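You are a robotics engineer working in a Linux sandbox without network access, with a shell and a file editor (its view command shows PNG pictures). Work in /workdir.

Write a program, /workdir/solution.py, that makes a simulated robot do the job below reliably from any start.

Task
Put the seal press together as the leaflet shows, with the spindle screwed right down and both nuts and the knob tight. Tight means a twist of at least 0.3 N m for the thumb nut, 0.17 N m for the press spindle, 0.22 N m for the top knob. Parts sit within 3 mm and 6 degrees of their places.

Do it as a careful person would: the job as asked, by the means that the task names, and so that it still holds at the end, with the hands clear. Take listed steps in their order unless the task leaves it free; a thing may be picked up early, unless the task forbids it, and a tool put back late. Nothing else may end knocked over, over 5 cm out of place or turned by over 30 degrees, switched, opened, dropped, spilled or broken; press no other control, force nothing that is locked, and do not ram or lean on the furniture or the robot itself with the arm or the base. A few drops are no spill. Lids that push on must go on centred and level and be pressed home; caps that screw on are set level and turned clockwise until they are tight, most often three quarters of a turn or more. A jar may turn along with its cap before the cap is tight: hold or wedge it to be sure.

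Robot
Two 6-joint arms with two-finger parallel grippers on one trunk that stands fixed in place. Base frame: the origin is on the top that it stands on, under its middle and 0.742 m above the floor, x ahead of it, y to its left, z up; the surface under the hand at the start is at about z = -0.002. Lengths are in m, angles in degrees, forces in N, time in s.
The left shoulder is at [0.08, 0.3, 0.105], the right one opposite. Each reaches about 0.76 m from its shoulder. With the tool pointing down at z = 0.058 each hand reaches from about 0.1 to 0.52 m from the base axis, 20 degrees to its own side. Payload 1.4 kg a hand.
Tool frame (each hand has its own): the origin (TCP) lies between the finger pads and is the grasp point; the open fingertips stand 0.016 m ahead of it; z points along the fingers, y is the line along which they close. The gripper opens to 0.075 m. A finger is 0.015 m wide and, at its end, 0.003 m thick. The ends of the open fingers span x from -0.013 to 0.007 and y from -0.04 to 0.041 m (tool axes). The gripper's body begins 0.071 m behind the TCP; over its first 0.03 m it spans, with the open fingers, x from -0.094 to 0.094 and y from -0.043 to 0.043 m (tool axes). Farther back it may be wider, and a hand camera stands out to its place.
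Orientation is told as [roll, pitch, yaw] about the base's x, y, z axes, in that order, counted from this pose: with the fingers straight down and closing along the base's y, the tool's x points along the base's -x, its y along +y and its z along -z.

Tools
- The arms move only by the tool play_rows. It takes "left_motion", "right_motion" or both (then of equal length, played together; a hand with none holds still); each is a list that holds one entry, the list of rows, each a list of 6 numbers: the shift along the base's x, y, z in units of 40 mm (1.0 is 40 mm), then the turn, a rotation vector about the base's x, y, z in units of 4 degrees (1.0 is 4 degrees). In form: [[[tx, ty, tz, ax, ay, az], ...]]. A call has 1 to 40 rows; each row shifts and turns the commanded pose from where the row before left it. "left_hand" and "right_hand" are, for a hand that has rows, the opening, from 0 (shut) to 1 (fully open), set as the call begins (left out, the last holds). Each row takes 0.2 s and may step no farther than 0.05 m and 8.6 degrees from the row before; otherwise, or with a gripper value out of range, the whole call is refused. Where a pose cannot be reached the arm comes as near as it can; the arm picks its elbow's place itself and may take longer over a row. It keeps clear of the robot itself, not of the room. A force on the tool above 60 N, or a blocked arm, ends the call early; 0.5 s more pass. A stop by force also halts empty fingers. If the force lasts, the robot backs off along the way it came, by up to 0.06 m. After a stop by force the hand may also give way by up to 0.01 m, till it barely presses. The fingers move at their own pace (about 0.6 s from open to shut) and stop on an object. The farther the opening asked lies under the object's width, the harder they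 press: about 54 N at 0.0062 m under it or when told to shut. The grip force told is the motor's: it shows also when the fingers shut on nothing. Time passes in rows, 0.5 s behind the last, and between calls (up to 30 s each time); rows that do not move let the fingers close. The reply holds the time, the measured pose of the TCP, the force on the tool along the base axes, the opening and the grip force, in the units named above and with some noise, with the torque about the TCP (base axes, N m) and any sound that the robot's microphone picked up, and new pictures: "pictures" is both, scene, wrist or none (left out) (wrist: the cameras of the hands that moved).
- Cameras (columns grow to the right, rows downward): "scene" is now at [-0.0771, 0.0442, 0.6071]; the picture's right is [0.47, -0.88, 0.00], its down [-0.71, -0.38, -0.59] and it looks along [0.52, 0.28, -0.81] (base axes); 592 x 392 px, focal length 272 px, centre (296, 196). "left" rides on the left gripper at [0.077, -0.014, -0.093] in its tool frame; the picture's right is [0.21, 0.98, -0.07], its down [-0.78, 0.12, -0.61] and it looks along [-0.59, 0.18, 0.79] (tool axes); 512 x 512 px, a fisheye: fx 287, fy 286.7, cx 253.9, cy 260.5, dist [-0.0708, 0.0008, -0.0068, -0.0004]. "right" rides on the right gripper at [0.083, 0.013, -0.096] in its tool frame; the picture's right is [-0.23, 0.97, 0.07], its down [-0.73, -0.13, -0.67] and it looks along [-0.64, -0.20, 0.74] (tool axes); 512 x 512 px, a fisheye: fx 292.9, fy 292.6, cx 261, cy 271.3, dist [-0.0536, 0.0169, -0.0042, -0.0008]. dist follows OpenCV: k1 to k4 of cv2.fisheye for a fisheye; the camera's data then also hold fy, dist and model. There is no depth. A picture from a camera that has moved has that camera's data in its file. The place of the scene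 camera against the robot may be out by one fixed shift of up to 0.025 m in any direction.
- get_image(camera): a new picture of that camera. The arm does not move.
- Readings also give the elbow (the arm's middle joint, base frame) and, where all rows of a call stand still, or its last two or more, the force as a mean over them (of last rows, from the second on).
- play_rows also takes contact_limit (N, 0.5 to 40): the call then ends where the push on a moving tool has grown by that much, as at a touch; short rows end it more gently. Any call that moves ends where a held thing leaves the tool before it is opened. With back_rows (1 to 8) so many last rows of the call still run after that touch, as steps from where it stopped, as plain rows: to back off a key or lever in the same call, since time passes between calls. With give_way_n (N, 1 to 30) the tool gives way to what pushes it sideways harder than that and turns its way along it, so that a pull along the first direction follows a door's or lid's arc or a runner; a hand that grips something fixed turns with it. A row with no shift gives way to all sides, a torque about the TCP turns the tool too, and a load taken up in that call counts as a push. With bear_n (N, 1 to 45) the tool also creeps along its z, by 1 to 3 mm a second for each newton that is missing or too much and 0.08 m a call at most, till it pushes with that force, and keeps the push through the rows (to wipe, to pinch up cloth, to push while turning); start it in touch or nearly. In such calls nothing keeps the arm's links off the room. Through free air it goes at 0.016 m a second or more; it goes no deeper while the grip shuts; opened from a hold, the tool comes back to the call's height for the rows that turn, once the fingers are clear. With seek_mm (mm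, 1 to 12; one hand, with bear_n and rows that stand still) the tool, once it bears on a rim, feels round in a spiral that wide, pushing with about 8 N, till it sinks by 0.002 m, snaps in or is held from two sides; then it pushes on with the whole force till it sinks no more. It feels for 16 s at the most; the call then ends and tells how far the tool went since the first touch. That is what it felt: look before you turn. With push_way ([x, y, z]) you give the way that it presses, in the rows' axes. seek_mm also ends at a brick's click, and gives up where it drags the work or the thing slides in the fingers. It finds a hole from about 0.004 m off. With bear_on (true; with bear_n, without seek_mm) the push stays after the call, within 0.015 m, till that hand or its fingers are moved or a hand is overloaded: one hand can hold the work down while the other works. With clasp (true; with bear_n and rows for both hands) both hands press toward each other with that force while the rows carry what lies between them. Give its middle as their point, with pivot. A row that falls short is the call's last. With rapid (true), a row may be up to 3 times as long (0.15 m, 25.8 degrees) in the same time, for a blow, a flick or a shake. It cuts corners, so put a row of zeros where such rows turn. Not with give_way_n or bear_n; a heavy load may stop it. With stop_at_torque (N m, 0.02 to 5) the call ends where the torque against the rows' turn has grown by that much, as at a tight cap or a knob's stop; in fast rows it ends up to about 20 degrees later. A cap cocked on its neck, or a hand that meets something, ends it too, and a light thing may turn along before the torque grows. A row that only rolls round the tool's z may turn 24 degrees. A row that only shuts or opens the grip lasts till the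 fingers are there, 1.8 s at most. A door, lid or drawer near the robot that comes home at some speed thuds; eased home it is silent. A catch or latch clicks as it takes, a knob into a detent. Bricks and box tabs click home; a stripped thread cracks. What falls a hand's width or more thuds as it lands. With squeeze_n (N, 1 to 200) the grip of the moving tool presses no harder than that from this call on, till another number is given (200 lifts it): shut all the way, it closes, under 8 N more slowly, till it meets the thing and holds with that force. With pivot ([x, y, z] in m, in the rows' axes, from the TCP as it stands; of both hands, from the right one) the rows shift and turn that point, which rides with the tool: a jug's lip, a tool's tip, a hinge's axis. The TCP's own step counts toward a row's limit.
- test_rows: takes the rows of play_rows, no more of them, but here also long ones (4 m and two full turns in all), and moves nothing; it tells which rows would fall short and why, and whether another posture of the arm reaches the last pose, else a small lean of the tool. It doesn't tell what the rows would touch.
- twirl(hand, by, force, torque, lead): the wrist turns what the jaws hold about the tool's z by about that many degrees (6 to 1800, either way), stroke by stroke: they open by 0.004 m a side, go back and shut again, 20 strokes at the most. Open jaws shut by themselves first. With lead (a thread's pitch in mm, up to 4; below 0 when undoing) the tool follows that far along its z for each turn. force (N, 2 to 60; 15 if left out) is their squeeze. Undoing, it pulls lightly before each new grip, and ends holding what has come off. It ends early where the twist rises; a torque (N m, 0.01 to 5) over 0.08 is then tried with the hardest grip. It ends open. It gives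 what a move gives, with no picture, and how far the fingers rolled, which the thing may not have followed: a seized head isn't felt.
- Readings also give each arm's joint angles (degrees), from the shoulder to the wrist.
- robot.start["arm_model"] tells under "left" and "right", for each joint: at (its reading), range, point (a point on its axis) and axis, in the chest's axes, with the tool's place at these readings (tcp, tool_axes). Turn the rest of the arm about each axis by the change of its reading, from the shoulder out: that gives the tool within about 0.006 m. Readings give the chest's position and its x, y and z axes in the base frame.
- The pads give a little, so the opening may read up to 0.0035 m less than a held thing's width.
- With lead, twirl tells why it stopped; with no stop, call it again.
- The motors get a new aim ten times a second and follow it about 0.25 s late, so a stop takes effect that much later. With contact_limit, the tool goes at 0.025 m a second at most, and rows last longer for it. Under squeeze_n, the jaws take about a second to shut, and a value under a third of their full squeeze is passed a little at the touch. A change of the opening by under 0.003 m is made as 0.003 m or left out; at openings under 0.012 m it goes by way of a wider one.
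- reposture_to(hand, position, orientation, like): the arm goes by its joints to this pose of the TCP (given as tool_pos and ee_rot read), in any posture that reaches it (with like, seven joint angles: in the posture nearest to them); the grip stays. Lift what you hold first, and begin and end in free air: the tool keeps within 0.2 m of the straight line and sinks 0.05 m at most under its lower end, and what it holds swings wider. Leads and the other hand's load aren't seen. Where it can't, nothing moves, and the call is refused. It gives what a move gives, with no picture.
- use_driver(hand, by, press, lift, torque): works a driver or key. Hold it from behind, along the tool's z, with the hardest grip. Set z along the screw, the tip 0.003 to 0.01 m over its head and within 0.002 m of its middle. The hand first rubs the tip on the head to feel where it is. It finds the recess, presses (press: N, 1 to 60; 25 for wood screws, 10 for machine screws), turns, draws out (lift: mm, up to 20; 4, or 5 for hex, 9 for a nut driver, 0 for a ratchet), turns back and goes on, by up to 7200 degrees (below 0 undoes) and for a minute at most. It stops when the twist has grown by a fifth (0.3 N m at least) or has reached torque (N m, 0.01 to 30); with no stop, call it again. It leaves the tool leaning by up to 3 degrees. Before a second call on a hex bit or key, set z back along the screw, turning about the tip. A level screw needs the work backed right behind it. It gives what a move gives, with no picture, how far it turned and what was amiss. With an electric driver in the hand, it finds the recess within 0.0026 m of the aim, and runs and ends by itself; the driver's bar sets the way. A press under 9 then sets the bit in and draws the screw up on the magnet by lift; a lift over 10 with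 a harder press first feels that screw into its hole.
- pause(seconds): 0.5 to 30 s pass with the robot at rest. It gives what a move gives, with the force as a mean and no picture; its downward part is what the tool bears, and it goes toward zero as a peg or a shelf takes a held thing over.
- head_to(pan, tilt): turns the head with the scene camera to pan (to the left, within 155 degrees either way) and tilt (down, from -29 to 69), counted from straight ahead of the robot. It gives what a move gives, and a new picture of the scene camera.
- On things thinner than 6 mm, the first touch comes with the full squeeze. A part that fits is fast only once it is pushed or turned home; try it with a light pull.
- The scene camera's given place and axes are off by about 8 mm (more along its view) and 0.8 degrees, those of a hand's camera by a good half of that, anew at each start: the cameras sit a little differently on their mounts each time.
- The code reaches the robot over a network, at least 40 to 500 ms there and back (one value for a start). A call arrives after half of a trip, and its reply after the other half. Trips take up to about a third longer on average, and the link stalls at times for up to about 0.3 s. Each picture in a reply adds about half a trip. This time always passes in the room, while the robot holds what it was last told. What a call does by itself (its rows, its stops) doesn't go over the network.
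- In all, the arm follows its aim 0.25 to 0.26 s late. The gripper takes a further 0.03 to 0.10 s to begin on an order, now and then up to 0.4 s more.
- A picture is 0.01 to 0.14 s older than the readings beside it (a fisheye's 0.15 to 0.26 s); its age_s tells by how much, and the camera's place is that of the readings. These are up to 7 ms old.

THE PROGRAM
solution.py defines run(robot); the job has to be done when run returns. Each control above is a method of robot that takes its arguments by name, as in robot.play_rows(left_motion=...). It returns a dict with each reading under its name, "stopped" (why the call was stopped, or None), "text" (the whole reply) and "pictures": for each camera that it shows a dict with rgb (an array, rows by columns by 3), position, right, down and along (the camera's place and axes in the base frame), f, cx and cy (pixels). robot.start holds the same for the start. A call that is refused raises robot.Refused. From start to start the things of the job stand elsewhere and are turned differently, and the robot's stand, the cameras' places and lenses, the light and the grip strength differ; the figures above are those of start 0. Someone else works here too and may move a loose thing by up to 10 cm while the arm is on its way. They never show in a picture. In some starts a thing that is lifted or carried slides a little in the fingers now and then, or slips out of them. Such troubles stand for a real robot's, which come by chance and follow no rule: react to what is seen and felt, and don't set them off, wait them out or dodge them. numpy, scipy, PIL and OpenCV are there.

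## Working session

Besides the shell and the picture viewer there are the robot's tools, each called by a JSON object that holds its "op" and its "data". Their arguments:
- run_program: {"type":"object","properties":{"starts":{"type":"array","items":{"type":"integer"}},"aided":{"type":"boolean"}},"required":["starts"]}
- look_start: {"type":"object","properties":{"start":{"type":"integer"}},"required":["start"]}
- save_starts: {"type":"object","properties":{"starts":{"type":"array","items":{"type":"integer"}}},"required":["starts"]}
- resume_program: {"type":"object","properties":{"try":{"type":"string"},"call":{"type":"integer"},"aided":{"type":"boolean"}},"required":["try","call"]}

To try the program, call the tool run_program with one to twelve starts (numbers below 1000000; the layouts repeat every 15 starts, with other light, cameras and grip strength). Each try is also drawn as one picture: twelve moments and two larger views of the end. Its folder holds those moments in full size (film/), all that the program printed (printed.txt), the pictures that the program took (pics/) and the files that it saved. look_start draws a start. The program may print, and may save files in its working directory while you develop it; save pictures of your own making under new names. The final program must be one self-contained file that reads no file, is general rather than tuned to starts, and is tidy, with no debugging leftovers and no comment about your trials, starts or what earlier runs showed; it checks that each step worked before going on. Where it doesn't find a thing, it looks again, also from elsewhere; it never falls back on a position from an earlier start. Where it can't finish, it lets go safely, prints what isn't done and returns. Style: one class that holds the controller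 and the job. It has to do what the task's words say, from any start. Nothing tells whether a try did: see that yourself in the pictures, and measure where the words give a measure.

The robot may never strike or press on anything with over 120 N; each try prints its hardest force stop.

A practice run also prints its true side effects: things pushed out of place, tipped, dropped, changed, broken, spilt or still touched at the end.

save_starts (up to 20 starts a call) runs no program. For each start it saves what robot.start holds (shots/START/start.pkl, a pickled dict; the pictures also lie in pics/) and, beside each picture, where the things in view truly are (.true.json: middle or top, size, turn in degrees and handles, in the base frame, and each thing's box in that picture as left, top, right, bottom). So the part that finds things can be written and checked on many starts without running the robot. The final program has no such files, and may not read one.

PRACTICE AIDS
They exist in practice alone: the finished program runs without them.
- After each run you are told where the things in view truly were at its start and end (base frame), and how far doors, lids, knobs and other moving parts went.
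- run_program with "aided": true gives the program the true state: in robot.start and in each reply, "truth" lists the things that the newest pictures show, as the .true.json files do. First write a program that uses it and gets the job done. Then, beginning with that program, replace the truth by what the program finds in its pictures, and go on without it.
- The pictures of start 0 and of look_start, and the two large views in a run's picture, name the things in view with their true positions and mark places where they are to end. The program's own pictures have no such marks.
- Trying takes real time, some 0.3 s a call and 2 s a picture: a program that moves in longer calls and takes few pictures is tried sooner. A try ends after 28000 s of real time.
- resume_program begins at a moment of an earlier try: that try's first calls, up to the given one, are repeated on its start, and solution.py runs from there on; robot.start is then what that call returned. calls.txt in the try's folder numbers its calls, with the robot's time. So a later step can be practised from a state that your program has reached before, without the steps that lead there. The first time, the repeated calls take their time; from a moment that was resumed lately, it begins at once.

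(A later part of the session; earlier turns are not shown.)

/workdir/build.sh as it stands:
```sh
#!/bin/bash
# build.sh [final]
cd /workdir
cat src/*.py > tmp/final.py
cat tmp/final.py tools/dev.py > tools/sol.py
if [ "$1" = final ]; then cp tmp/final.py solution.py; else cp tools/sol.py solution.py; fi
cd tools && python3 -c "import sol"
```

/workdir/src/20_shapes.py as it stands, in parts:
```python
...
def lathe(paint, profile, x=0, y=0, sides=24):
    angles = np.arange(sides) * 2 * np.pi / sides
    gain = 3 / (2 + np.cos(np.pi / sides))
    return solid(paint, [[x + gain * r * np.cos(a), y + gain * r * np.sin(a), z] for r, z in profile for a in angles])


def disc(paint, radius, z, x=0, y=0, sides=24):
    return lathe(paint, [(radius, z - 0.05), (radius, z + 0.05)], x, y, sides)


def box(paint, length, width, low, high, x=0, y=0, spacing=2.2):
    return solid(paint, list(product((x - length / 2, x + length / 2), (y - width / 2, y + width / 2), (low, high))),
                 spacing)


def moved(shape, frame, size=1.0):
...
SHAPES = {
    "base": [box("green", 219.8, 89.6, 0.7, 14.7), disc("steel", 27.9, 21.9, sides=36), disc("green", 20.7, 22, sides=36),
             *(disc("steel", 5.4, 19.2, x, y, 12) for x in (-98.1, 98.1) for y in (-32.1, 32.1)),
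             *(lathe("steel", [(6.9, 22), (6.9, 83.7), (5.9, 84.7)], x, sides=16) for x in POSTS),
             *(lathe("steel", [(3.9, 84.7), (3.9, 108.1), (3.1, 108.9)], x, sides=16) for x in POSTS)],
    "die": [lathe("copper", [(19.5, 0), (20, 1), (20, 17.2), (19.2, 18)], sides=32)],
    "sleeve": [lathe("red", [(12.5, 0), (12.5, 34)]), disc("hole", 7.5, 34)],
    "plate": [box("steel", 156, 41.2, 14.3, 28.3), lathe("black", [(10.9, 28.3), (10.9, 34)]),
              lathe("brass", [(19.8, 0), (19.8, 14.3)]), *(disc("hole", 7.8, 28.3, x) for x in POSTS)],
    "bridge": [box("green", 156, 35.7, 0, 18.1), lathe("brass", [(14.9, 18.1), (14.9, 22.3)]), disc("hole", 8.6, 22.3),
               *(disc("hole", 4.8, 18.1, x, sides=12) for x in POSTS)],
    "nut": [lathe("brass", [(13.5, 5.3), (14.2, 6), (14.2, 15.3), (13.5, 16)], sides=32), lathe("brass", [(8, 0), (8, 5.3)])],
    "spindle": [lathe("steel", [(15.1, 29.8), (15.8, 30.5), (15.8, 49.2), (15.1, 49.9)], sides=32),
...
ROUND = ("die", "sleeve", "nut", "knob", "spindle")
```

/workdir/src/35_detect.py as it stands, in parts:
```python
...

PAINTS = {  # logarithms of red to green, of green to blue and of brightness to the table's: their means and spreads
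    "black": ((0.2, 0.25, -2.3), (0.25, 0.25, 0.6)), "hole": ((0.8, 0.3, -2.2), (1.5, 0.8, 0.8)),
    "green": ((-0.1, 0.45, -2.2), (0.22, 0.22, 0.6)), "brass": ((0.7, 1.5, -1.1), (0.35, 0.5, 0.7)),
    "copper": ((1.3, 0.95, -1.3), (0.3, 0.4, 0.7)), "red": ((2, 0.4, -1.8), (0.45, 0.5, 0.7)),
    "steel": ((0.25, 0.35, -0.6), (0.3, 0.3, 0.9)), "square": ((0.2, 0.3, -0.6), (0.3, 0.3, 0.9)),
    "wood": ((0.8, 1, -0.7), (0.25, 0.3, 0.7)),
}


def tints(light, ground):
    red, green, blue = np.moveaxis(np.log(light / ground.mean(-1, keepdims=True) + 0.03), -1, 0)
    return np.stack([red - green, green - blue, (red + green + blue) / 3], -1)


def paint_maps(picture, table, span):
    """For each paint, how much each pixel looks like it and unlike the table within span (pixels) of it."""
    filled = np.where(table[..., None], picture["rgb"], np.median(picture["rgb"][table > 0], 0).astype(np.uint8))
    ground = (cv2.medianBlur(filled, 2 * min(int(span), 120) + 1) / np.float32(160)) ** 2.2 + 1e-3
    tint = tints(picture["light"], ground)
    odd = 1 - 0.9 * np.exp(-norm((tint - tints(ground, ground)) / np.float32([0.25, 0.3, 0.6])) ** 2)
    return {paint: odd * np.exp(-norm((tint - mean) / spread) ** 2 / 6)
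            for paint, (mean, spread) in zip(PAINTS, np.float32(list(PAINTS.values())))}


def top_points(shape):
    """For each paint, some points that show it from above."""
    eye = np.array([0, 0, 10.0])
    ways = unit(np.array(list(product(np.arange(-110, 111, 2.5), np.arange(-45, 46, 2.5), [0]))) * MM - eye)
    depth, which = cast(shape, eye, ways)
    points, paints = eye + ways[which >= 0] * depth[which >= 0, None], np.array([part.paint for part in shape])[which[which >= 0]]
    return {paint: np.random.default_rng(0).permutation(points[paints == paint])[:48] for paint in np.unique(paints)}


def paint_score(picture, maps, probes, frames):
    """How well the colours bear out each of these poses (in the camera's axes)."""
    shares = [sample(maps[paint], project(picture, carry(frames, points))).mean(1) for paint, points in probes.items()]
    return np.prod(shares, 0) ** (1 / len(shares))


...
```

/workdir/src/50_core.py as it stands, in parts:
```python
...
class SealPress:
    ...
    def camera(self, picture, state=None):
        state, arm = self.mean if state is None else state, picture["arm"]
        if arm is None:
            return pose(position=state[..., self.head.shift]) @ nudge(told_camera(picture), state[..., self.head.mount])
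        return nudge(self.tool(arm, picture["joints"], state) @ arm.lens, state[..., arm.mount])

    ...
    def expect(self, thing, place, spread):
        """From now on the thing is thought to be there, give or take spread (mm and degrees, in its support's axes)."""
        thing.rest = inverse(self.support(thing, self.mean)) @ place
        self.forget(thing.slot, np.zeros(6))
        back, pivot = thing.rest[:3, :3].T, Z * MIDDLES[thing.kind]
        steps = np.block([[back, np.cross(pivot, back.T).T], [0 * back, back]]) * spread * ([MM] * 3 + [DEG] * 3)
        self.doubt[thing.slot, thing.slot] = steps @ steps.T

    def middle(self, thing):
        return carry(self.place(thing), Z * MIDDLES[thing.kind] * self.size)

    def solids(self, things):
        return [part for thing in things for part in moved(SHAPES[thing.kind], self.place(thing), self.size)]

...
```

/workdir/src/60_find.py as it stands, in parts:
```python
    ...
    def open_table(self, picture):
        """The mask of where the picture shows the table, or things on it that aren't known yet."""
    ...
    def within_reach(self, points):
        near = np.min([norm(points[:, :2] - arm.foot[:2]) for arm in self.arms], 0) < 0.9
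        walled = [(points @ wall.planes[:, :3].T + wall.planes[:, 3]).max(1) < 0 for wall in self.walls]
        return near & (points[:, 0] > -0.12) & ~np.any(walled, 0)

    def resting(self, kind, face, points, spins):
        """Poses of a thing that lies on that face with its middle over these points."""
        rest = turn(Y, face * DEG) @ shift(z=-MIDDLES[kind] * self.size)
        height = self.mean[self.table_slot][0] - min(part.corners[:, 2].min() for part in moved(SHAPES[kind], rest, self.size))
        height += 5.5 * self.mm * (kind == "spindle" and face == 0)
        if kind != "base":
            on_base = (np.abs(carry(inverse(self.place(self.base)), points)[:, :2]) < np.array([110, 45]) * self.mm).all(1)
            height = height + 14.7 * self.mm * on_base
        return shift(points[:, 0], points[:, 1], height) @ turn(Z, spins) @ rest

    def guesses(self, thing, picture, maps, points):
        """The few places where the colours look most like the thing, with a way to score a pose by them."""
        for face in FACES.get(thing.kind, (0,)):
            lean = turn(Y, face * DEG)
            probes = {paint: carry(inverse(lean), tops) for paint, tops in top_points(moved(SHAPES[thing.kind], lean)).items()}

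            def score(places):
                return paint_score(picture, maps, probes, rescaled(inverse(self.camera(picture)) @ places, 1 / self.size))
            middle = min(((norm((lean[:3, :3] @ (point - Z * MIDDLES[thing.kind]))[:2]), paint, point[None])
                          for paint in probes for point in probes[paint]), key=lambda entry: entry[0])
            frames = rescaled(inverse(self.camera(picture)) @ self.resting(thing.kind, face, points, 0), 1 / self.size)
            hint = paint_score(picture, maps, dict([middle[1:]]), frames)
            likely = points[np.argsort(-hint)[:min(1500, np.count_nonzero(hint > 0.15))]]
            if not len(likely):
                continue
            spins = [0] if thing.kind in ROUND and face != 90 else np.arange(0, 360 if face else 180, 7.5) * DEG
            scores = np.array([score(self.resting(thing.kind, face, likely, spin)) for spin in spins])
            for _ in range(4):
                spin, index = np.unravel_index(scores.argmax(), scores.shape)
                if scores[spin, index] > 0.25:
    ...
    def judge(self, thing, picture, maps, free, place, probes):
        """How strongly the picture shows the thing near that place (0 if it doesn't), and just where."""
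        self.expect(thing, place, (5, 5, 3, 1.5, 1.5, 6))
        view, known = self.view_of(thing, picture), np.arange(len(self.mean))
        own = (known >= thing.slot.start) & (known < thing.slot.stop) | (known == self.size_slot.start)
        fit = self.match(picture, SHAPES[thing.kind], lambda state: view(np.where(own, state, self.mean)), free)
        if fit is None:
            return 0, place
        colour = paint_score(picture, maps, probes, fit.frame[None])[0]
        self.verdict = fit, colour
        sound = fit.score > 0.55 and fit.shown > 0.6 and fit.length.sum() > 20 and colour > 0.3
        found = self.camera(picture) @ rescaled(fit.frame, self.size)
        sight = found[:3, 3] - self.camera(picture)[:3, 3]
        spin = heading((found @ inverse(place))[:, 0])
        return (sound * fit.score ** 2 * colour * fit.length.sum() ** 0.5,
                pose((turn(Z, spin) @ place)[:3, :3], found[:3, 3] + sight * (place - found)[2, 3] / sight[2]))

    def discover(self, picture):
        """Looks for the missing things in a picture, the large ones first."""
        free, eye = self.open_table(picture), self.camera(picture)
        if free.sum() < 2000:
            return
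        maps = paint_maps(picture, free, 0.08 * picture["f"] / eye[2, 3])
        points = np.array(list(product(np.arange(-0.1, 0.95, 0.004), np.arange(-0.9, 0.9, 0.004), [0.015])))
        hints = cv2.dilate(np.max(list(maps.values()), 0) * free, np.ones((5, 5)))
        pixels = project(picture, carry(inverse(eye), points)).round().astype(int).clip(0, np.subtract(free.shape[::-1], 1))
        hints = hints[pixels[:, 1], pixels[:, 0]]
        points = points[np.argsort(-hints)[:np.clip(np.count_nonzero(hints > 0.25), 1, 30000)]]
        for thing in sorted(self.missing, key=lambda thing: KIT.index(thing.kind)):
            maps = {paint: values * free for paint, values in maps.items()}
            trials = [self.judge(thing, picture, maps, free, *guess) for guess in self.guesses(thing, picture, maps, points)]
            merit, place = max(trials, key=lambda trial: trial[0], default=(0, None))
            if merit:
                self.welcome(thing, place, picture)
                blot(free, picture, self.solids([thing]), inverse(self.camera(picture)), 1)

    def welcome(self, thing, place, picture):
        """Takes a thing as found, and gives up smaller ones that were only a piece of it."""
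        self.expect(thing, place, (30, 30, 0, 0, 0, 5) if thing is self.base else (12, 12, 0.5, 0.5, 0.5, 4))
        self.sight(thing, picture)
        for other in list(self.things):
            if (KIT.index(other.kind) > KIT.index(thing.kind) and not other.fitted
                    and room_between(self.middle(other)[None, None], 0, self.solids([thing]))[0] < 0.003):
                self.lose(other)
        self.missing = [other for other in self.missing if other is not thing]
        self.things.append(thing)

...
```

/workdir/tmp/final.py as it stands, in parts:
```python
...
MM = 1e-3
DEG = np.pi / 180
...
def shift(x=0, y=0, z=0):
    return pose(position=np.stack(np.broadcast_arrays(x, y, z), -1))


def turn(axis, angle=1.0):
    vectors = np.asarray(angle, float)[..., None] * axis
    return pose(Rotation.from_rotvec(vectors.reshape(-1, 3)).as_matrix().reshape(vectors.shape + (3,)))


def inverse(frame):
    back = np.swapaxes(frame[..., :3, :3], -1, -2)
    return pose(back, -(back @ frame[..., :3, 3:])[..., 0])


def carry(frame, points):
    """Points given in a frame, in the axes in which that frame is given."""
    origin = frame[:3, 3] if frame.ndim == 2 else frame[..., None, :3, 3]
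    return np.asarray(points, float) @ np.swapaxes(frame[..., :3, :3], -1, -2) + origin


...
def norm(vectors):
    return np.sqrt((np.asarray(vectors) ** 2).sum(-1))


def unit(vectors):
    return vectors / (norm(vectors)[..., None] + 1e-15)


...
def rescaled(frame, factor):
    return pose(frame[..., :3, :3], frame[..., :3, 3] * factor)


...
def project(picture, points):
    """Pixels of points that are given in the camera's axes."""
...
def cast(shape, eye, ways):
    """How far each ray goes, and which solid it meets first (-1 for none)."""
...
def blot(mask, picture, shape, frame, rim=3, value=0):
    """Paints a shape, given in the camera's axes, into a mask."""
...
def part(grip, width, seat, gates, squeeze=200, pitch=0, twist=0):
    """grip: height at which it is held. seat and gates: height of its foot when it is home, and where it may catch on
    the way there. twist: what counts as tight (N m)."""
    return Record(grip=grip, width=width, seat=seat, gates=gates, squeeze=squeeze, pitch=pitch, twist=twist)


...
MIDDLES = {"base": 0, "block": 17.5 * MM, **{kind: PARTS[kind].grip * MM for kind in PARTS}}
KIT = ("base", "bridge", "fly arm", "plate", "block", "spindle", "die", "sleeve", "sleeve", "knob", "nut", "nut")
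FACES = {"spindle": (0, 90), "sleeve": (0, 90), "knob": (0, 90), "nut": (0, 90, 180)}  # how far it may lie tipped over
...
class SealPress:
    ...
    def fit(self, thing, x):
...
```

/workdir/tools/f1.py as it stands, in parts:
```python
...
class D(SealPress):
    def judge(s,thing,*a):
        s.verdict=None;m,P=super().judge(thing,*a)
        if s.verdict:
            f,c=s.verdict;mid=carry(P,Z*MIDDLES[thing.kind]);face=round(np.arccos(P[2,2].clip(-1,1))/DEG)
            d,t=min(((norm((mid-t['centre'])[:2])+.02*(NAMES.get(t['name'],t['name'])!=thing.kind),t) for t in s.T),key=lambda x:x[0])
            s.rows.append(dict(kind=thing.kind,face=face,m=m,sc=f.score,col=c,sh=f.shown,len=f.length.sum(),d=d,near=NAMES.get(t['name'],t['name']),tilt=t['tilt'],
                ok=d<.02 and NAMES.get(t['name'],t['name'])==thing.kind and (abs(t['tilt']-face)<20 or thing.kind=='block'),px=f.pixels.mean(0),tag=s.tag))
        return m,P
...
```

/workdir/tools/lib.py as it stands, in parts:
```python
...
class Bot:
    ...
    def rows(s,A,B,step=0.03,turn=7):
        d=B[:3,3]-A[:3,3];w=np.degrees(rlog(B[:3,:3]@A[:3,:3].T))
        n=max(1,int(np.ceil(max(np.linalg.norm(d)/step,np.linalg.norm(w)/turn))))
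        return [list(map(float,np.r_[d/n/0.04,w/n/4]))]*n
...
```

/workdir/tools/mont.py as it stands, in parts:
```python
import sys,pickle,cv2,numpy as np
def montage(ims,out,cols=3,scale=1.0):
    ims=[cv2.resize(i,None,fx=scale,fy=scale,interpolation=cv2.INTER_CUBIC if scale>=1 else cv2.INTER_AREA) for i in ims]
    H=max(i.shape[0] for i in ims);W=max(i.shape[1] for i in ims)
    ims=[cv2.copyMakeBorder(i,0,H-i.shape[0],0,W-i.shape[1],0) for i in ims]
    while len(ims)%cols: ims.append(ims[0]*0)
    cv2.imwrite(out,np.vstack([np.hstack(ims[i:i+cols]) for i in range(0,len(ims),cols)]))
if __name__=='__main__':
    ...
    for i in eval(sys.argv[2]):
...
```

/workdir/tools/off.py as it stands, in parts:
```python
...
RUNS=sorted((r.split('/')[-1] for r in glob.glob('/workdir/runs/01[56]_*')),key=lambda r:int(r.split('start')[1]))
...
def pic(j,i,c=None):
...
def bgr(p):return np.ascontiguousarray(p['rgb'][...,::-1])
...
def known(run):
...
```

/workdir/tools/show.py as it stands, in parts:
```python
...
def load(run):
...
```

```bash
cd /workdir; python3 - <<'E'
p='src/35_detect.py';s=open(p).read()
a=s.index('PAINTS = {');b=s.index('def top_points')
s=s[:a]+'''PAINTS = {  # logarithms of red to green, of green to blue and of brightness to the table's: their means and spreads
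    "black": ((0.1, 0.05, -2.2), (0.2, 0.22, 0.75)), "hole": ((0.7, 0.1, -2.2), (1.5, 0.8, 0.9)),
    "green": ((-0.24, 0.22, -2.15), (0.22, 0.2, 0.6)), "brass": ((0.55, 1.3, -1.1), (0.3, 0.5, 0.75)),
    "copper": ((1.14, 0.72, -1.3), (0.27, 0.42, 0.7)), "red": ((1.9, 0.25, -1.8), (0.45, 0.5, 0.7)),
    "steel": ((0.12, 0.15, -1), (0.25, 0.3, 0.9)), "square": ((0.05, 0, -0.5), (0.25, 0.3, 0.9)),
    "polish": ((0.08, 0.05, 0), (0.3, 0.3, 0.8)), "wood": ((0.62, 0.8, -0.7), (0.2, 0.33, 0.7)),
}


def tints(light, ground):
    """The colours as PAINTS gives them; half of the table's own tint is taken for the camera's cast."""
    red, green, blue = np.moveaxis(np.log(light / np.sqrt(ground * ground.mean(-1, keepdims=True)) + 0.03), -1, 0)
    return np.stack([red - green, green - blue, (red + green + blue) / 3], -1)


def paint_maps(picture, table, span):
    """For each paint, how much each pixel looks like it and unlike the table within span (pixels) of it."""
    filled = np.where(table[..., None], picture["rgb"], np.median(picture["rgb"][table > 0], 0).astype(np.uint8))
    ground = (cv2.medianBlur(filled, 2 * min(int(span), 120) + 1) / np.float32(160)) ** 2.2 + 1e-3
    tint = tints(picture["light"], ground)
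    plain = np.exp(-norm((tint - tints(ground, ground)) / np.float32([0.25, 0.3, 0.6])) ** 2)
    return {paint: (1 - (0.4 if paint == "polish" else 0.9) * plain) * np.exp(-norm((tint - mean) / spread) ** 2 / 6)
            for paint, (mean, spread) in zip(PAINTS, np.float32(list(PAINTS.values())))}


'''+s[b:]
s=s.replace('''def top_points(shape):
    """For each paint, some points that show it from above."""
    eye = np.array([0, 0, 10.0])
    ways = unit(np.array(list(product(np.arange(-110, 111, 2.5), np.arange(-45, 46, 2.5), [0]))) * MM - eye)
''','''def top_points(shape, reach, count):
    """For each paint, some points that show it from above within that reach of the origin."""
    eye, grid = 10 * Z, np.array(list(product(np.arange(-110, 111, 2.5), np.arange(-45, 46, 2.5), [0]))) * MM
    ways = unit(grid[norm(grid) < reach] - eye)
''').replace("[:48]","[:count]")
open(p,'w').write(s)
p='src/20_shapes.py';s=open(p).read()
s=s.replace('box("steel", 156, 41.2, 14.3, 28.3)','box("polish", 156, 41.6, 14.2, 28.3)').replace('(19.8, 14.3)','(19.8, 14.2)')
s=s.replace('''sides=32), lathe("brass", [(8, 0), (8, 5.3)])],''','''sides=32), lathe("brass", [(8, 0), (8, 5.3)]),
            disc("hole", 4.2, 0, sides=12)],''')
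open(p,'w').write(s)
p='src/60_find.py';s=open(p).read()
s=s.replace("for arm in self.arms], 0) < 0.9","for arm in self.arms], 0) < 0.85")
a=s.index('    def resting(');b=s.index('    def judge(')
s=s[:a]+'''    def resting(self, kind, face, points, spins):
        """Poses of a thing that lies on that face with its middle over these points."""
        rest = turn(Y, face * DEG) @ shift(z=-MIDDLES[kind] * self.size)
        height = self.mean[self.table_slot][0] - min(part.corners[:, 2].min() for part in moved(SHAPES[kind], rest, self.size))
        height += 5.5 * self.mm * (kind == "spindle" and face == 0)
        if kind != "base":
            on_base = (np.abs(carry(inverse(self.place(self.base)), points)[:, :2]) < np.array([110, 45]) * self.mm).all(1)
            height = height + 14.7 * self.mm * on_base
        return shift(points[:, 0], points[:, 1], height) @ turn(Z, spins) @ rest

    def guesses(self, kind, face, picture, maps, points):
        """The few places among these points where the colours look most like that thing, each with the points tested."""
        lean = turn(Y, face * DEG) @ shift(z=-MIDDLES[kind])
        core, probes = ({paint: carry(inverse(lean), tops) for paint, tops in top_points(moved(SHAPES[kind], lean), *extent).items()}
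                        for extent in ((0.02, 8), (0.2, 48)))

        def score(marks, spots, spin):
            frames = inverse(self.camera(picture)) @ self.resting(kind, face, spots, spin)
            return paint_score(picture, maps, marks, rescaled(frames, 1 / self.size))
        likely = points[np.argsort(-score(core, points, 0))[:1000]]
        spins = [0] if kind in ROUND and face != 90 else np.arange(0, 360 if face else 180, 7.5) * DEG
        scores = np.array([score(probes, likely, spin) for spin in spins])
        for _ in range(4):
            spin, index = np.unravel_index(scores.argmax(), scores.shape)
            if scores[spin, index] > 0.25:
                yield self.resting(kind, face, likely[[index]], spins[spin])[0], probes
            scores[:, norm(likely - likely[index]) < 0.025] = 0

'''+s[b:]
a=s.index('    def discover(');b=s.index('    def welcome(')
s=s[:a]+'''    def discover(self, picture):
        """Looks for the missing things in a picture, the large ones first. The spindle stands only in its block."""
        free, eye = self.open_table(picture), self.camera(picture)
        if free.sum() < 2000:
            return
        maps = paint_maps(picture, free, 0.08 * picture["f"] / eye[2, 3])
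        points = np.array(list(product(np.arange(-0.1, 0.85, 0.004), np.arange(-0.9, 0.9, 0.004), [0.015])))
        points = points[np.min([norm(points[:, :2] - arm.foot[:2]) for arm in self.arms], 0) < 0.75]
        hints = cv2.dilate(np.max([maps[paint] for paint in maps if paint != "polish"], 0) * free, np.ones((5, 5)))
        pixels = project(picture, carry(inverse(eye), points)).round().astype(int).clip(0, np.subtract(free.shape[::-1], 1))
        hints = hints[pixels[:, 1], pixels[:, 0]]
        points = points[np.argsort(-hints)[:np.clip(np.count_nonzero(hints > 0.25), 1, 20000)]]
        for thing in sorted(self.missing, key=lambda thing: KIT.index(thing.kind)):
            trials = [(0, None)]
            for face in FACES.get(thing.kind, (0,)):
                mask, spots = free, points
                if (thing.kind, face) == ("spindle", 0):
                    mask, spots = picture["free"], np.array([self.middle(block) for block in self.things if block.kind == "block"])
                shown = {paint: values * mask for paint, values in maps.items()}
                if len(spots):
                    trials += [self.judge(thing, picture, shown, mask, *guess)
                               for guess in self.guesses(thing.kind, face, picture, shown, spots)]
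            merit, place = max(trials, key=lambda trial: trial[0])
            if merit:
                self.welcome(thing, place, picture)
                blot(free, picture, self.solids([thing]), inverse(self.camera(picture)), 1)

'''+s[b:]
open(p,'w').write(s)
E
./build.sh; cd tools; timeout 550 python3 f1.py; cat > f6.py <<'E'
import pickle,numpy as np
R=pickle.load(open('../tmp/rows.pkl','rb'))
for k in sorted({(r['kind'],r['face']) for r in R}):
    g=[r for r in R if (r['kind'],r['face'])==k];T={}
    for r in g:
        if r['ok'] and r['sh']>.6:
            key=(r['tag'],)+tuple((r['px']/60).round()) if k[0] in('nut','sleeve') else r['tag']
            if key not in T or r['sc']**2*r['col']>T[key]['sc']**2*T[key]['col']:T[key]=r
    f=lambda r:f"{r['sc']:.2f}/{r['col']:.2f}/{r['len']:.0f}@{r['tag'][0].split('start')[-1]}.{r['tag'][1]}"
    t=sorted(T.values(),key=lambda r:r['sc']**2*r['col']);F=list({f(r):r for r in sorted([r for r in g if not r['ok'] and r['sh']>.6],key=lambda r:-r['sc']**2*r['col'])}.values())
    print(k,len(t),'TRUE',*map(f,t[:4]),'..',*map(f,t[len(t)//2:][:1]),'\n      FALSE',*[f(r)+':'+(r['near'][:3] if r['d']<.06 else '-') for r in F[:5]])
E
python3 f6.py
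```

```text
015_start0 missing [] bad [('sleeve', [0.66, 0.2, 0.01], 90)] 5.2s
015_start1 missing ['fly arm', 'spindle', 'die'] bad [('bridge', [0.12, -0.22, 0.01], 0), ('plate', [0.43, -0.4, 0.02], 0), ('block', [0.3, -0.37, 0.02], 0), ('sleeve', [-0.07, -0.09, 0.03], 0), ('sleeve', [0.31, -0.28, 0.03], 0), ('knob', [-0.06, -0.26, 0.02], 0), ('nut', [0.26, -0.45, 0.01], 0), ('nut', [0.08, -0.49, 0.01], 0)] 4.7s
015_start2 missing ['die', 'knob'] bad [('nut', [0.18, -0.2, 0.01], 90), ('nut', [0.59, 0.66, 0.01], 90)] 5.4s
015_start3 missing ['spindle', 'sleeve'] bad [('nut', [-0.04, -0.32, 0.01], 90)] 5.3s
015_start5 missing [] bad [] 5.5s
015_start6 missing ['bridge', 'plate', 'die'] bad [] 4.9s
015_start7 missing ['sleeve', 'sleeve'] bad [] 4.8s
015_start8 missing [] bad [('nut', [0.34, -0.34, -0.0], 180)] 4.5s
015_start9 missing ['fly arm', 'plate', 'spindle', 'knob'] bad [('nut', [0.23, 0.29, 0.01], 90)] 4.5s
015_start10 missing ['bridge', 'sleeve'] bad [('knob', [0.25, 0.25, 0.01], 90), ('nut', [0.17, 0.12, 0.01], 90), ('nut', [0.09, 0.12, 0.01], 90)] 4.7s
015_start11 missing ['spindle'] bad [('nut', [0.56, -0.26, 0.01], 90)] 5.9s
015_start12 missing ['spindle'] bad [('nut', [0.26, -0.37, 0.0], 180)] 5.9s
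016_start13 missing ['bridge', 'plate', 'block', 'die', 'sleeve'] bad [('fly arm', [0.13, 0.05, 0.01], 0), ('spindle', [0.26, 0.13, 0.01], 90), ('sleeve', [0.19, -0.3, 0.02], 0), ('knob', [-0.08, 0.04, 0.02], 0), ('nut', [-0.02, -0.16, 0.01], 0), ('nut', [0.06, -0.16, 0.01], 0)] 4.7s
016_start14 missing [] bad [('knob', [0.41, 0.29, 0.01], 90), ('nut', [0.07, 0.13, 0.01], 90)] 5.3s
('base', 0) 10 TRUE 0.31/0.50/485@3.6 0.46/0.52/391@8.6 0.86/0.57/496@6.6 0.91/0.55/400@9.6 .. 0.88/0.69/547@2.6 
      FALSE 0.90/0.75/521@3.6:bas 0.92/0.73/374@8.6:bas 0.83/0.72/364@8.6:bas 0.80/0.72/415@0.6:bas 0.92/0.54/418@10.6:bas
('block', 0) 12 TRUE 0.97/0.43/101@12.6 0.83/0.73/87@5.6 0.98/0.53/113@2.6 0.94/0.65/78@7.6 .. 0.95/0.66/106@0.6 
      FALSE 0.88/0.72/94@1.6:- 0.86/0.74/93@1.6:- 0.62/0.76/77@1.6:- 0.71/0.47/98@11.6:blo 0.56/0.62/78@7.6:blo
('bridge', 0) 10 TRUE 0.62/0.49/163@14.6 0.91/0.67/141@9.6 0.92/0.72/157@0.6 0.89/0.82/317@11.6 .. 0.96/0.77/219@2.6 
      FALSE 0.67/0.54/139@8.6:bri 0.66/0.53/227@3.6:bri 0.65/0.52/163@0.6:bri 0.71/0.40/116@9.6:bri 0.64/0.47/154@9.6:bri
('die', 0) 10 TRUE 0.68/0.57/55@9.6 0.85/0.61/56@10.6 0.96/0.53/48@5.6 0.98/0.52/52@12.6 .. 0.99/0.65/44@7.6 
      FALSE 0.62/0.51/47@12.6:nut 0.60/0.50/42@9.6:sle 0.61/0.46/31@11.6:nut 0.61/0.41/51@9.6:sle 0.78/0.23/26@0.6:sle
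('fly arm', 0) 11 TRUE 0.97/0.47/128@12.6 0.95/0.60/157@7.6 0.95/0.64/163@6.6 0.91/0.75/169@2.6 .. 0.94/0.70/132@5.6 
      FALSE 0.96/0.47/115@13.6:- 0.61/0.53/134@5.6:fly 0.63/0.34/107@8.6:fly 0.57/0.41/171@10.6:fly 0.64/0.31/98@8.6:-
('knob', 0) 10 TRUE 0.44/0.80/38@10.6 0.62/0.59/36@14.6 0.98/0.69/36@0.6 0.99/0.70/36@7.6 .. 0.99/0.77/33@8.6 
      FALSE 0.96/0.75/46@1.6:- 1.00/0.47/28@13.6:- 0.77/0.52/38@1.6:- 0.73/0.45/30@13.6:- 0.52/0.79/32@3.6:-
('knob', 90) 0 TRUE .. 
      FALSE 0.93/0.74/35@8.6:kno 0.87/0.76/38@6.6:kno 0.88/0.75/39@6.6:kno 0.87/0.73/36@0.6:kno 0.88/0.70/37@14.6:kno
('nut', 0) 20 TRUE 0.70/0.40/43@14.6 0.71/0.62/34@9.6 0.75/0.59/43@0.6 0.74/0.67/38@9.6 .. 0.99/0.53/28@8.6 
      FALSE 0.96/0.74/38@13.6:- 0.97/0.56/33@1.6:- 0.76/0.65/39@1.6:- 0.59/0.85/36@13.6:- 0.73/0.48/24@13.6:-
('nut', 90) 0 TRUE .. 
      FALSE 0.84/0.88/44@11.6:nut 0.88/0.79/37@3.6:nut 0.90/0.76/42@2.6:nut 0.86/0.80/34@10.6:nut 0.86/0.79/37@13.6:-
('nut', 180) 0 TRUE .. 
      FALSE 0.84/0.64/35@8.6:nut 0.78/0.72/48@3.6:nut 0.84/0.61/37@8.6:nut 0.83/0.61/37@7.6:nut 0.83/0.60/38@0.6:nut
('plate', 0) 10 TRUE 0.68/0.70/256@11.6 0.77/0.61/174@14.6 0.74/0.79/284@2.6 0.77/0.74/191@8.6 .. 0.89/0.68/180@10.6 
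      FALSE 0.91/0.63/192@1.6:- 0.53/0.60/176@14.6:- 0.50/0.62/180@10.6:pla 0.56/0.47/144@1.6:- 0.50/0.55/193@8.6:-
('sleeve', 0) 21 TRUE 0.53/0.73/60@11.6 0.97/0.52/36@0.6 0.93/0.59/47@10.6 0.89/0.66/52@5.6 .. 0.95/0.69/54@9.6 
      FALSE 0.96/0.82/69@1.6:- 0.90/0.76/57@1.6:fly 0.89/0.70/60@13.6:- 0.59/0.78/48@10.6:sle 0.50/0.83/58@1.6:fly
('sleeve', 90) 0 TRUE .. 
      FALSE 0.99/0.70/42@1.6:fly 0.95/0.73/43@12.6:sle 0.99/0.65/43@13.6:- 0.97/0.64/42@11.6:sle 0.99/0.61/28@0.6:sle
('spindle', 0) 5 TRUE 0.66/0.61/68@6.6 0.60/0.76/70@5.6 0.71/0.54/71@0.6 0.74/0.78/65@10.6 .. 0.71/0.54/71@0.6 
      FALSE 0.50/0.58/71@1.6:-
('spindle', 90) 3 TRUE 0.49/0.60/57@11.6 0.60/0.77/68@14.6 0.71/0.76/75@2.6 .. 0.60/0.77/68@14.6 
      FALSE 0.77/0.73/70@13.6:- 0.72/0.71/37@13.6:- 0.66/0.62/58@7.6:spi 0.52/0.78/54@13.6:- 0.55/0.70/58@9.6:fly
```

```bash
cd /workdir/tools; cat > g1.py <<'E'
from off import *
ims=[]
for run in RUNS:
    j,L,T=known(run);j.leaflet=j.walls=[];j.things=[j.base]
    t=[t for t in T if t['name']=='press spindle'][0]
    if t['tilt']<10:continue
    p=pic(j,6,'scene');m=j.open_table(p);M=paint_maps(p,m,0.08*p['f']/.6)
    u,v=project(p,carry(inverse(j.camera(p)),t['centre'])).astype(int)
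    g=lambda a:cv2.cvtColor((a*255).astype(np.uint8),cv2.COLOR_GRAY2BGR)
    tone=np.log(p['light']+.03);r=cv2.morphologyEx(tone,cv2.MORPH_GRADIENT,np.ones((3,3))).max(2)
    ims.append(np.vstack([a[v-25:v+25,u-25:u+25] for a in (bgr(p),g(M['steel']),g(M['square']),g(np.minimum(r/.4,1)*M['steel']))]))
montage(ims,'/workdir/tmp/a.png',9,4)
E
python3 g1.py; python3 - <<'E'
import pickle,numpy as np
R=pickle.load(open('../tmp/rows.pkl','rb'))
for r in R:
    if r['kind']=='base' and r['tag'][0][-2:] in('t1','13','t3','10'):print(r['tag'],round(r['m'],1),round(r['sc'],2),round(r['col'],2),round(r['sh'],2),round(r['len']),r['px'].round(),round(r['d'],3))
E
```

```text
('015_start1', 6) 0.0 0.4 0.46 0.98 422 [196.  79.] 0.286
('015_start1', 6) 0.0 0.42 0.46 1.0 431 [205.  81.] 0.258
('015_start1', 6) 0.0 0.5 0.38 1.0 372 [312. 104.] 0.128
('015_start1', 6) 2.8 0.56 0.46 1.0 370 [305. 102.] 0.132
('015_start3', 6) 14.0 0.9 0.75 1.0 521 [324. 181.] 0.033
('015_start3', 6) 0.0 0.43 0.59 1.0 517 [307. 183.] 0.069
('015_start3', 6) 0.0 0.44 0.57 1.0 505 [341. 180.] 0.03
('015_start3', 6) 0.0 0.31 0.5 1.0 485 [335. 192.] 0.008
('015_start10', 6) 9.3 0.92 0.54 1.0 418 [215. 181.] 0.029
('015_start10', 6) 0.0 0.28 0.47 1.0 494 [224. 195.] 0.031
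('015_start10', 6) 7.3 0.81 0.56 1.0 408 [215. 180.] 0.033
('015_start10', 6) 0.0 0.35 0.47 1.0 393 [235. 196.] 0.049
('016_start13', 6) 0.0 0.53 0.47 1.0 378 [375. 105.] 0.137
('016_start13', 6) 2.9 0.58 0.41 1.0 431 [380. 104.] 0.149
('016_start13', 6) 0.0 0.47 0.45 1.0 369 [392. 107.] 0.146
('016_start13', 6) 0.0 0.49 0.43 1.0 355 [399. 101.] 0.188
```

View /workdir/tmp/a.png

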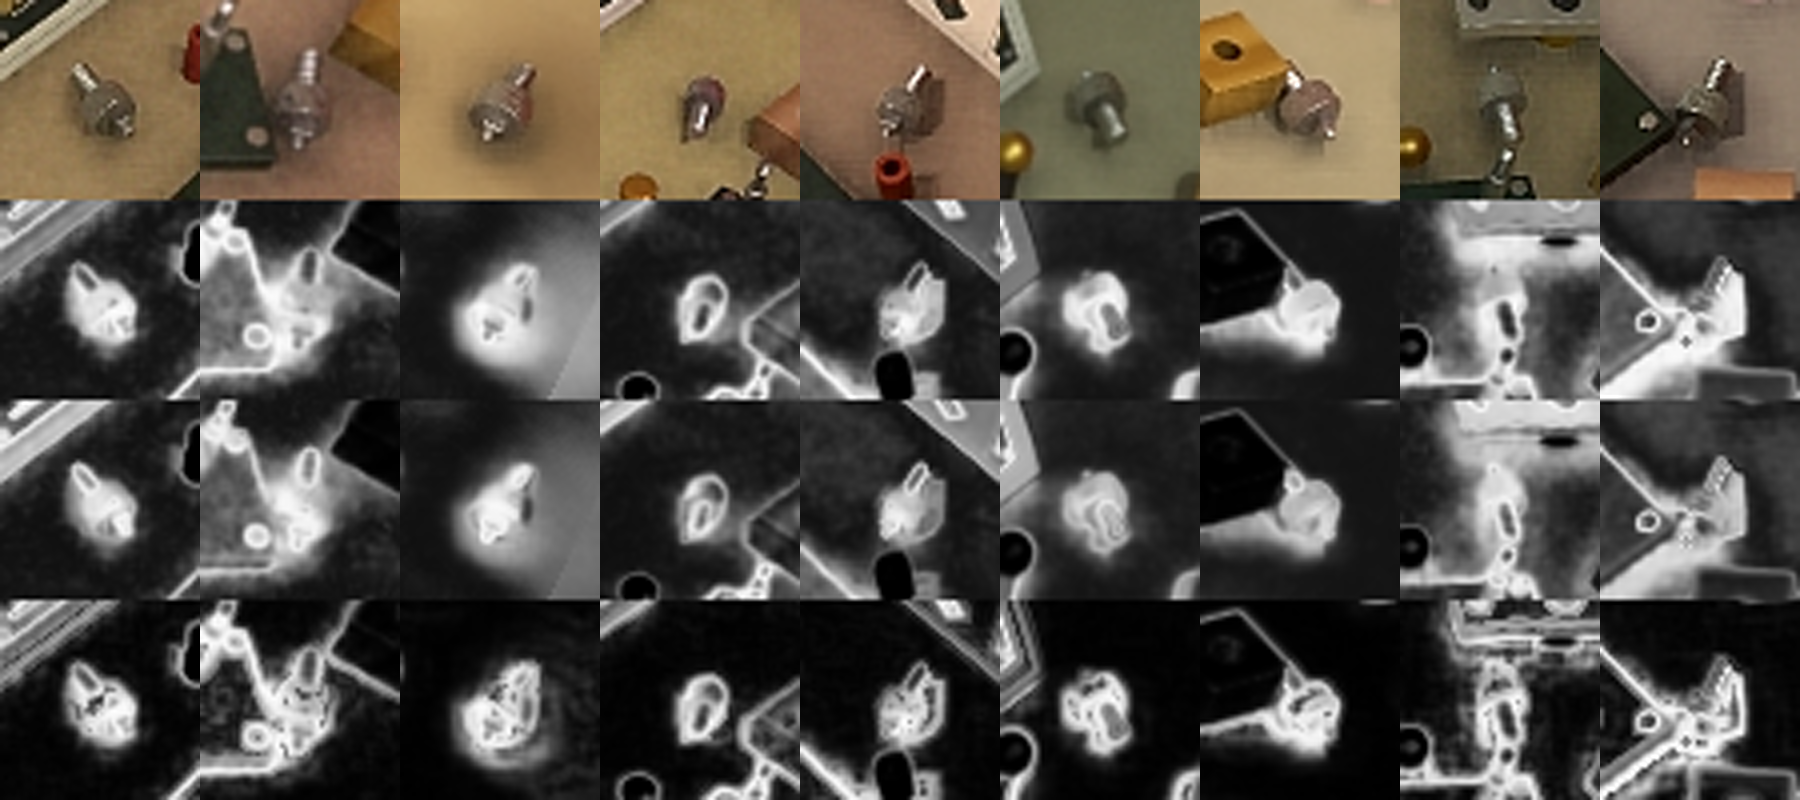

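```bash
cd /workdir; python3 - <<'E'
p='src/35_detect.py';s=open(p).read()
s=s.replace('''"steel": ((0.12, 0.15, -1), (0.25, 0.3, 0.9)), "square": ((0.05, 0, -0.5), (0.25, 0.3, 0.9)),''','''"steel": ((0.12, 0.15, -0.4), (0.3, 0.35, 1.2)), "square": ((0.05, 0, -0.3), (0.3, 0.35, 1.2)),''')
a=s.index('    return {paint: (1 - (0.4');b=s.index('def top_points')
s=s[:a]+'''    width = int(span / 25) * 2 + 1
    rough = np.clip(cv2.morphologyEx(tint[..., 2], cv2.MORPH_GRADIENT, np.ones((max(width, 3),) * 2)) / 0.5, 0.1, 1)
    odd = {"polish": 1 - 0.4 * plain, "steel": rough, "square": rough}
    return {paint: odd.get(paint, 1 - 0.9 * plain) * np.exp(-norm((tint - mean) / spread) ** 2 / 6)
            for paint, (mean, spread) in zip(PAINTS, np.float32(list(PAINTS.values())))}


'''+s[b:]
open(p,'w').write(s)
p='src/60_find.py';s=open(p).read()
s=s.replace("for extent in ((0.02, 8), (0.2, 48)))","for extent in ((0.044 if kind == \"base\" else 0.02, 10), (0.2, 48)))")
s=s.replace('''            if scores[spin, index] > 0.25:
                yield self.resting(kind, face, likely[[index]], spins[spin])[0], probes
''','''            for flip in (0, np.pi)[:(scores[spin, index] > 0.3) * (1 + (face == 90))]:
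                yield self.resting(kind, face, likely[[index]], spins[spin] + flip)[0], probes
''')
s=s.replace("self.expect(thing, place, (5, 5, 3, 1.5, 1.5, 6))","self.expect(thing, place, (5, 5, 3, 1.5, 1.5, 12 if thing.kind in ROUND else 6))")
s=s.replace("sound = fit.score > 0.55 and fit.shown > 0.6 and fit.length.sum() > 20 and colour > 0.3","sound = fit.score > FAINT.get(thing.kind, 0.7) and fit.shown > 0.6 and fit.length.sum() > 20 and colour > 0.35")
s=s.replace('''        return (sound * fit.score ** 2 * colour * fit.length.sum() ** 0.5,''','''        usual = place[2, 2] > 0.9 or thing.kind == "spindle"
        return (sound * (fit.score - (not usual) * 7 / fit.length.sum()) ** 3 * colour * fit.shown,''')
open(p,'w').write(s)
p='src/45_parts.py';s=open(p).read()
s=s.replace('HOSTS = ','FAINT = {"spindle": 0.5, "plate": 0.62}  # the share of the outline that has to show, for things that mirror the table\nHOSTS = ')
open(p,'w').write(s)
E
sed -i "s/ok=d<.02 and/ok=d<(.05 if thing.kind=='base' else .02) and/" tools/f1.py
./build.sh; cd tools; timeout 550 python3 f1.py; python3 f6.py | grep -A1 "base\|spindle\|plate"
```

```text
015_start0 missing [] bad [] 5.7s
015_start1 missing [] bad [] 5.4s
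015_start2 missing ['die', 'knob'] bad [('nut', [0.21, -0.39, 0.01], 90)] 5.5s
015_start3 missing ['sleeve', 'nut'] bad [] 5.3s
015_start5 missing [] bad [] 5.7s
015_start6 missing ['bridge', 'plate', 'die'] bad [] 5.2s
015_start7 missing ['sleeve', 'sleeve'] bad [] 4.8s
015_start8 missing [] bad [] 4.5s
015_start9 missing ['fly arm', 'plate', 'knob'] bad [('nut', [0.24, 0.29, 0.0], 0)] 4.6s
015_start10 missing ['bridge', 'sleeve'] bad [] 4.9s
015_start11 missing [] bad [] 5.7s
015_start12 missing [] bad [] 5.7s
016_start13 missing ['spindle'] bad [] 5.0s
016_start14 missing ['bridge', 'knob'] bad [('spindle', [0.41, 0.29, 0.01], 90)] 4.7s
('base', 0) 14 TRUE 0.88/0.66/499@13.6 0.91/0.64/435@14.6 0.88/0.71/486@1.6 0.83/0.80/528@11.6 .. 0.91/0.74/424@7.6 
      FALSE 0.59/0.53/338@8.6:- 0.57/0.48/427@0.6:- 0.55/0.48/401@13.6:- 0.54/0.46/442@14.6:- 0.54/0.45/433@5.6:-
--
('plate', 0) 12 TRUE 0.68/0.70/257@11.6 0.78/0.61/174@14.6 0.74/0.79/284@2.6 0.77/0.74/191@8.6 .. 0.89/0.67/180@10.6 
      FALSE 0.53/0.60/176@14.6:- 0.50/0.62/181@10.6:pla 0.50/0.55/193@8.6:- 0.47/0.54/246@5.6:- 0.45/0.57/183@2.6:-
--
('spindle', 0) 5 TRUE 0.60/0.85/71@5.6 0.65/0.77/68@6.6 0.72/0.78/70@0.6 0.74/0.87/65@10.6 .. 0.72/0.78/70@0.6 
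      FALSE 0.49/0.46/73@1.6:blo 0.43/0.43/63@7.6:blo 0.36/0.26/80@11.6:blo
('spindle', 90) 9 TRUE 0.49/0.78/46@13.6 0.58/0.84/67@14.6 0.66/0.68/77@3.6 0.67/0.83/66@9.6 .. 0.71/0.78/75@2.6 
      FALSE 0.71/0.78/45@0.6:kno 0.65/0.89/57@9.6:spi 0.58/0.85/57@14.6:kno 0.60/0.75/56@9.6:- 0.69/0.56/39@3.6:-
```

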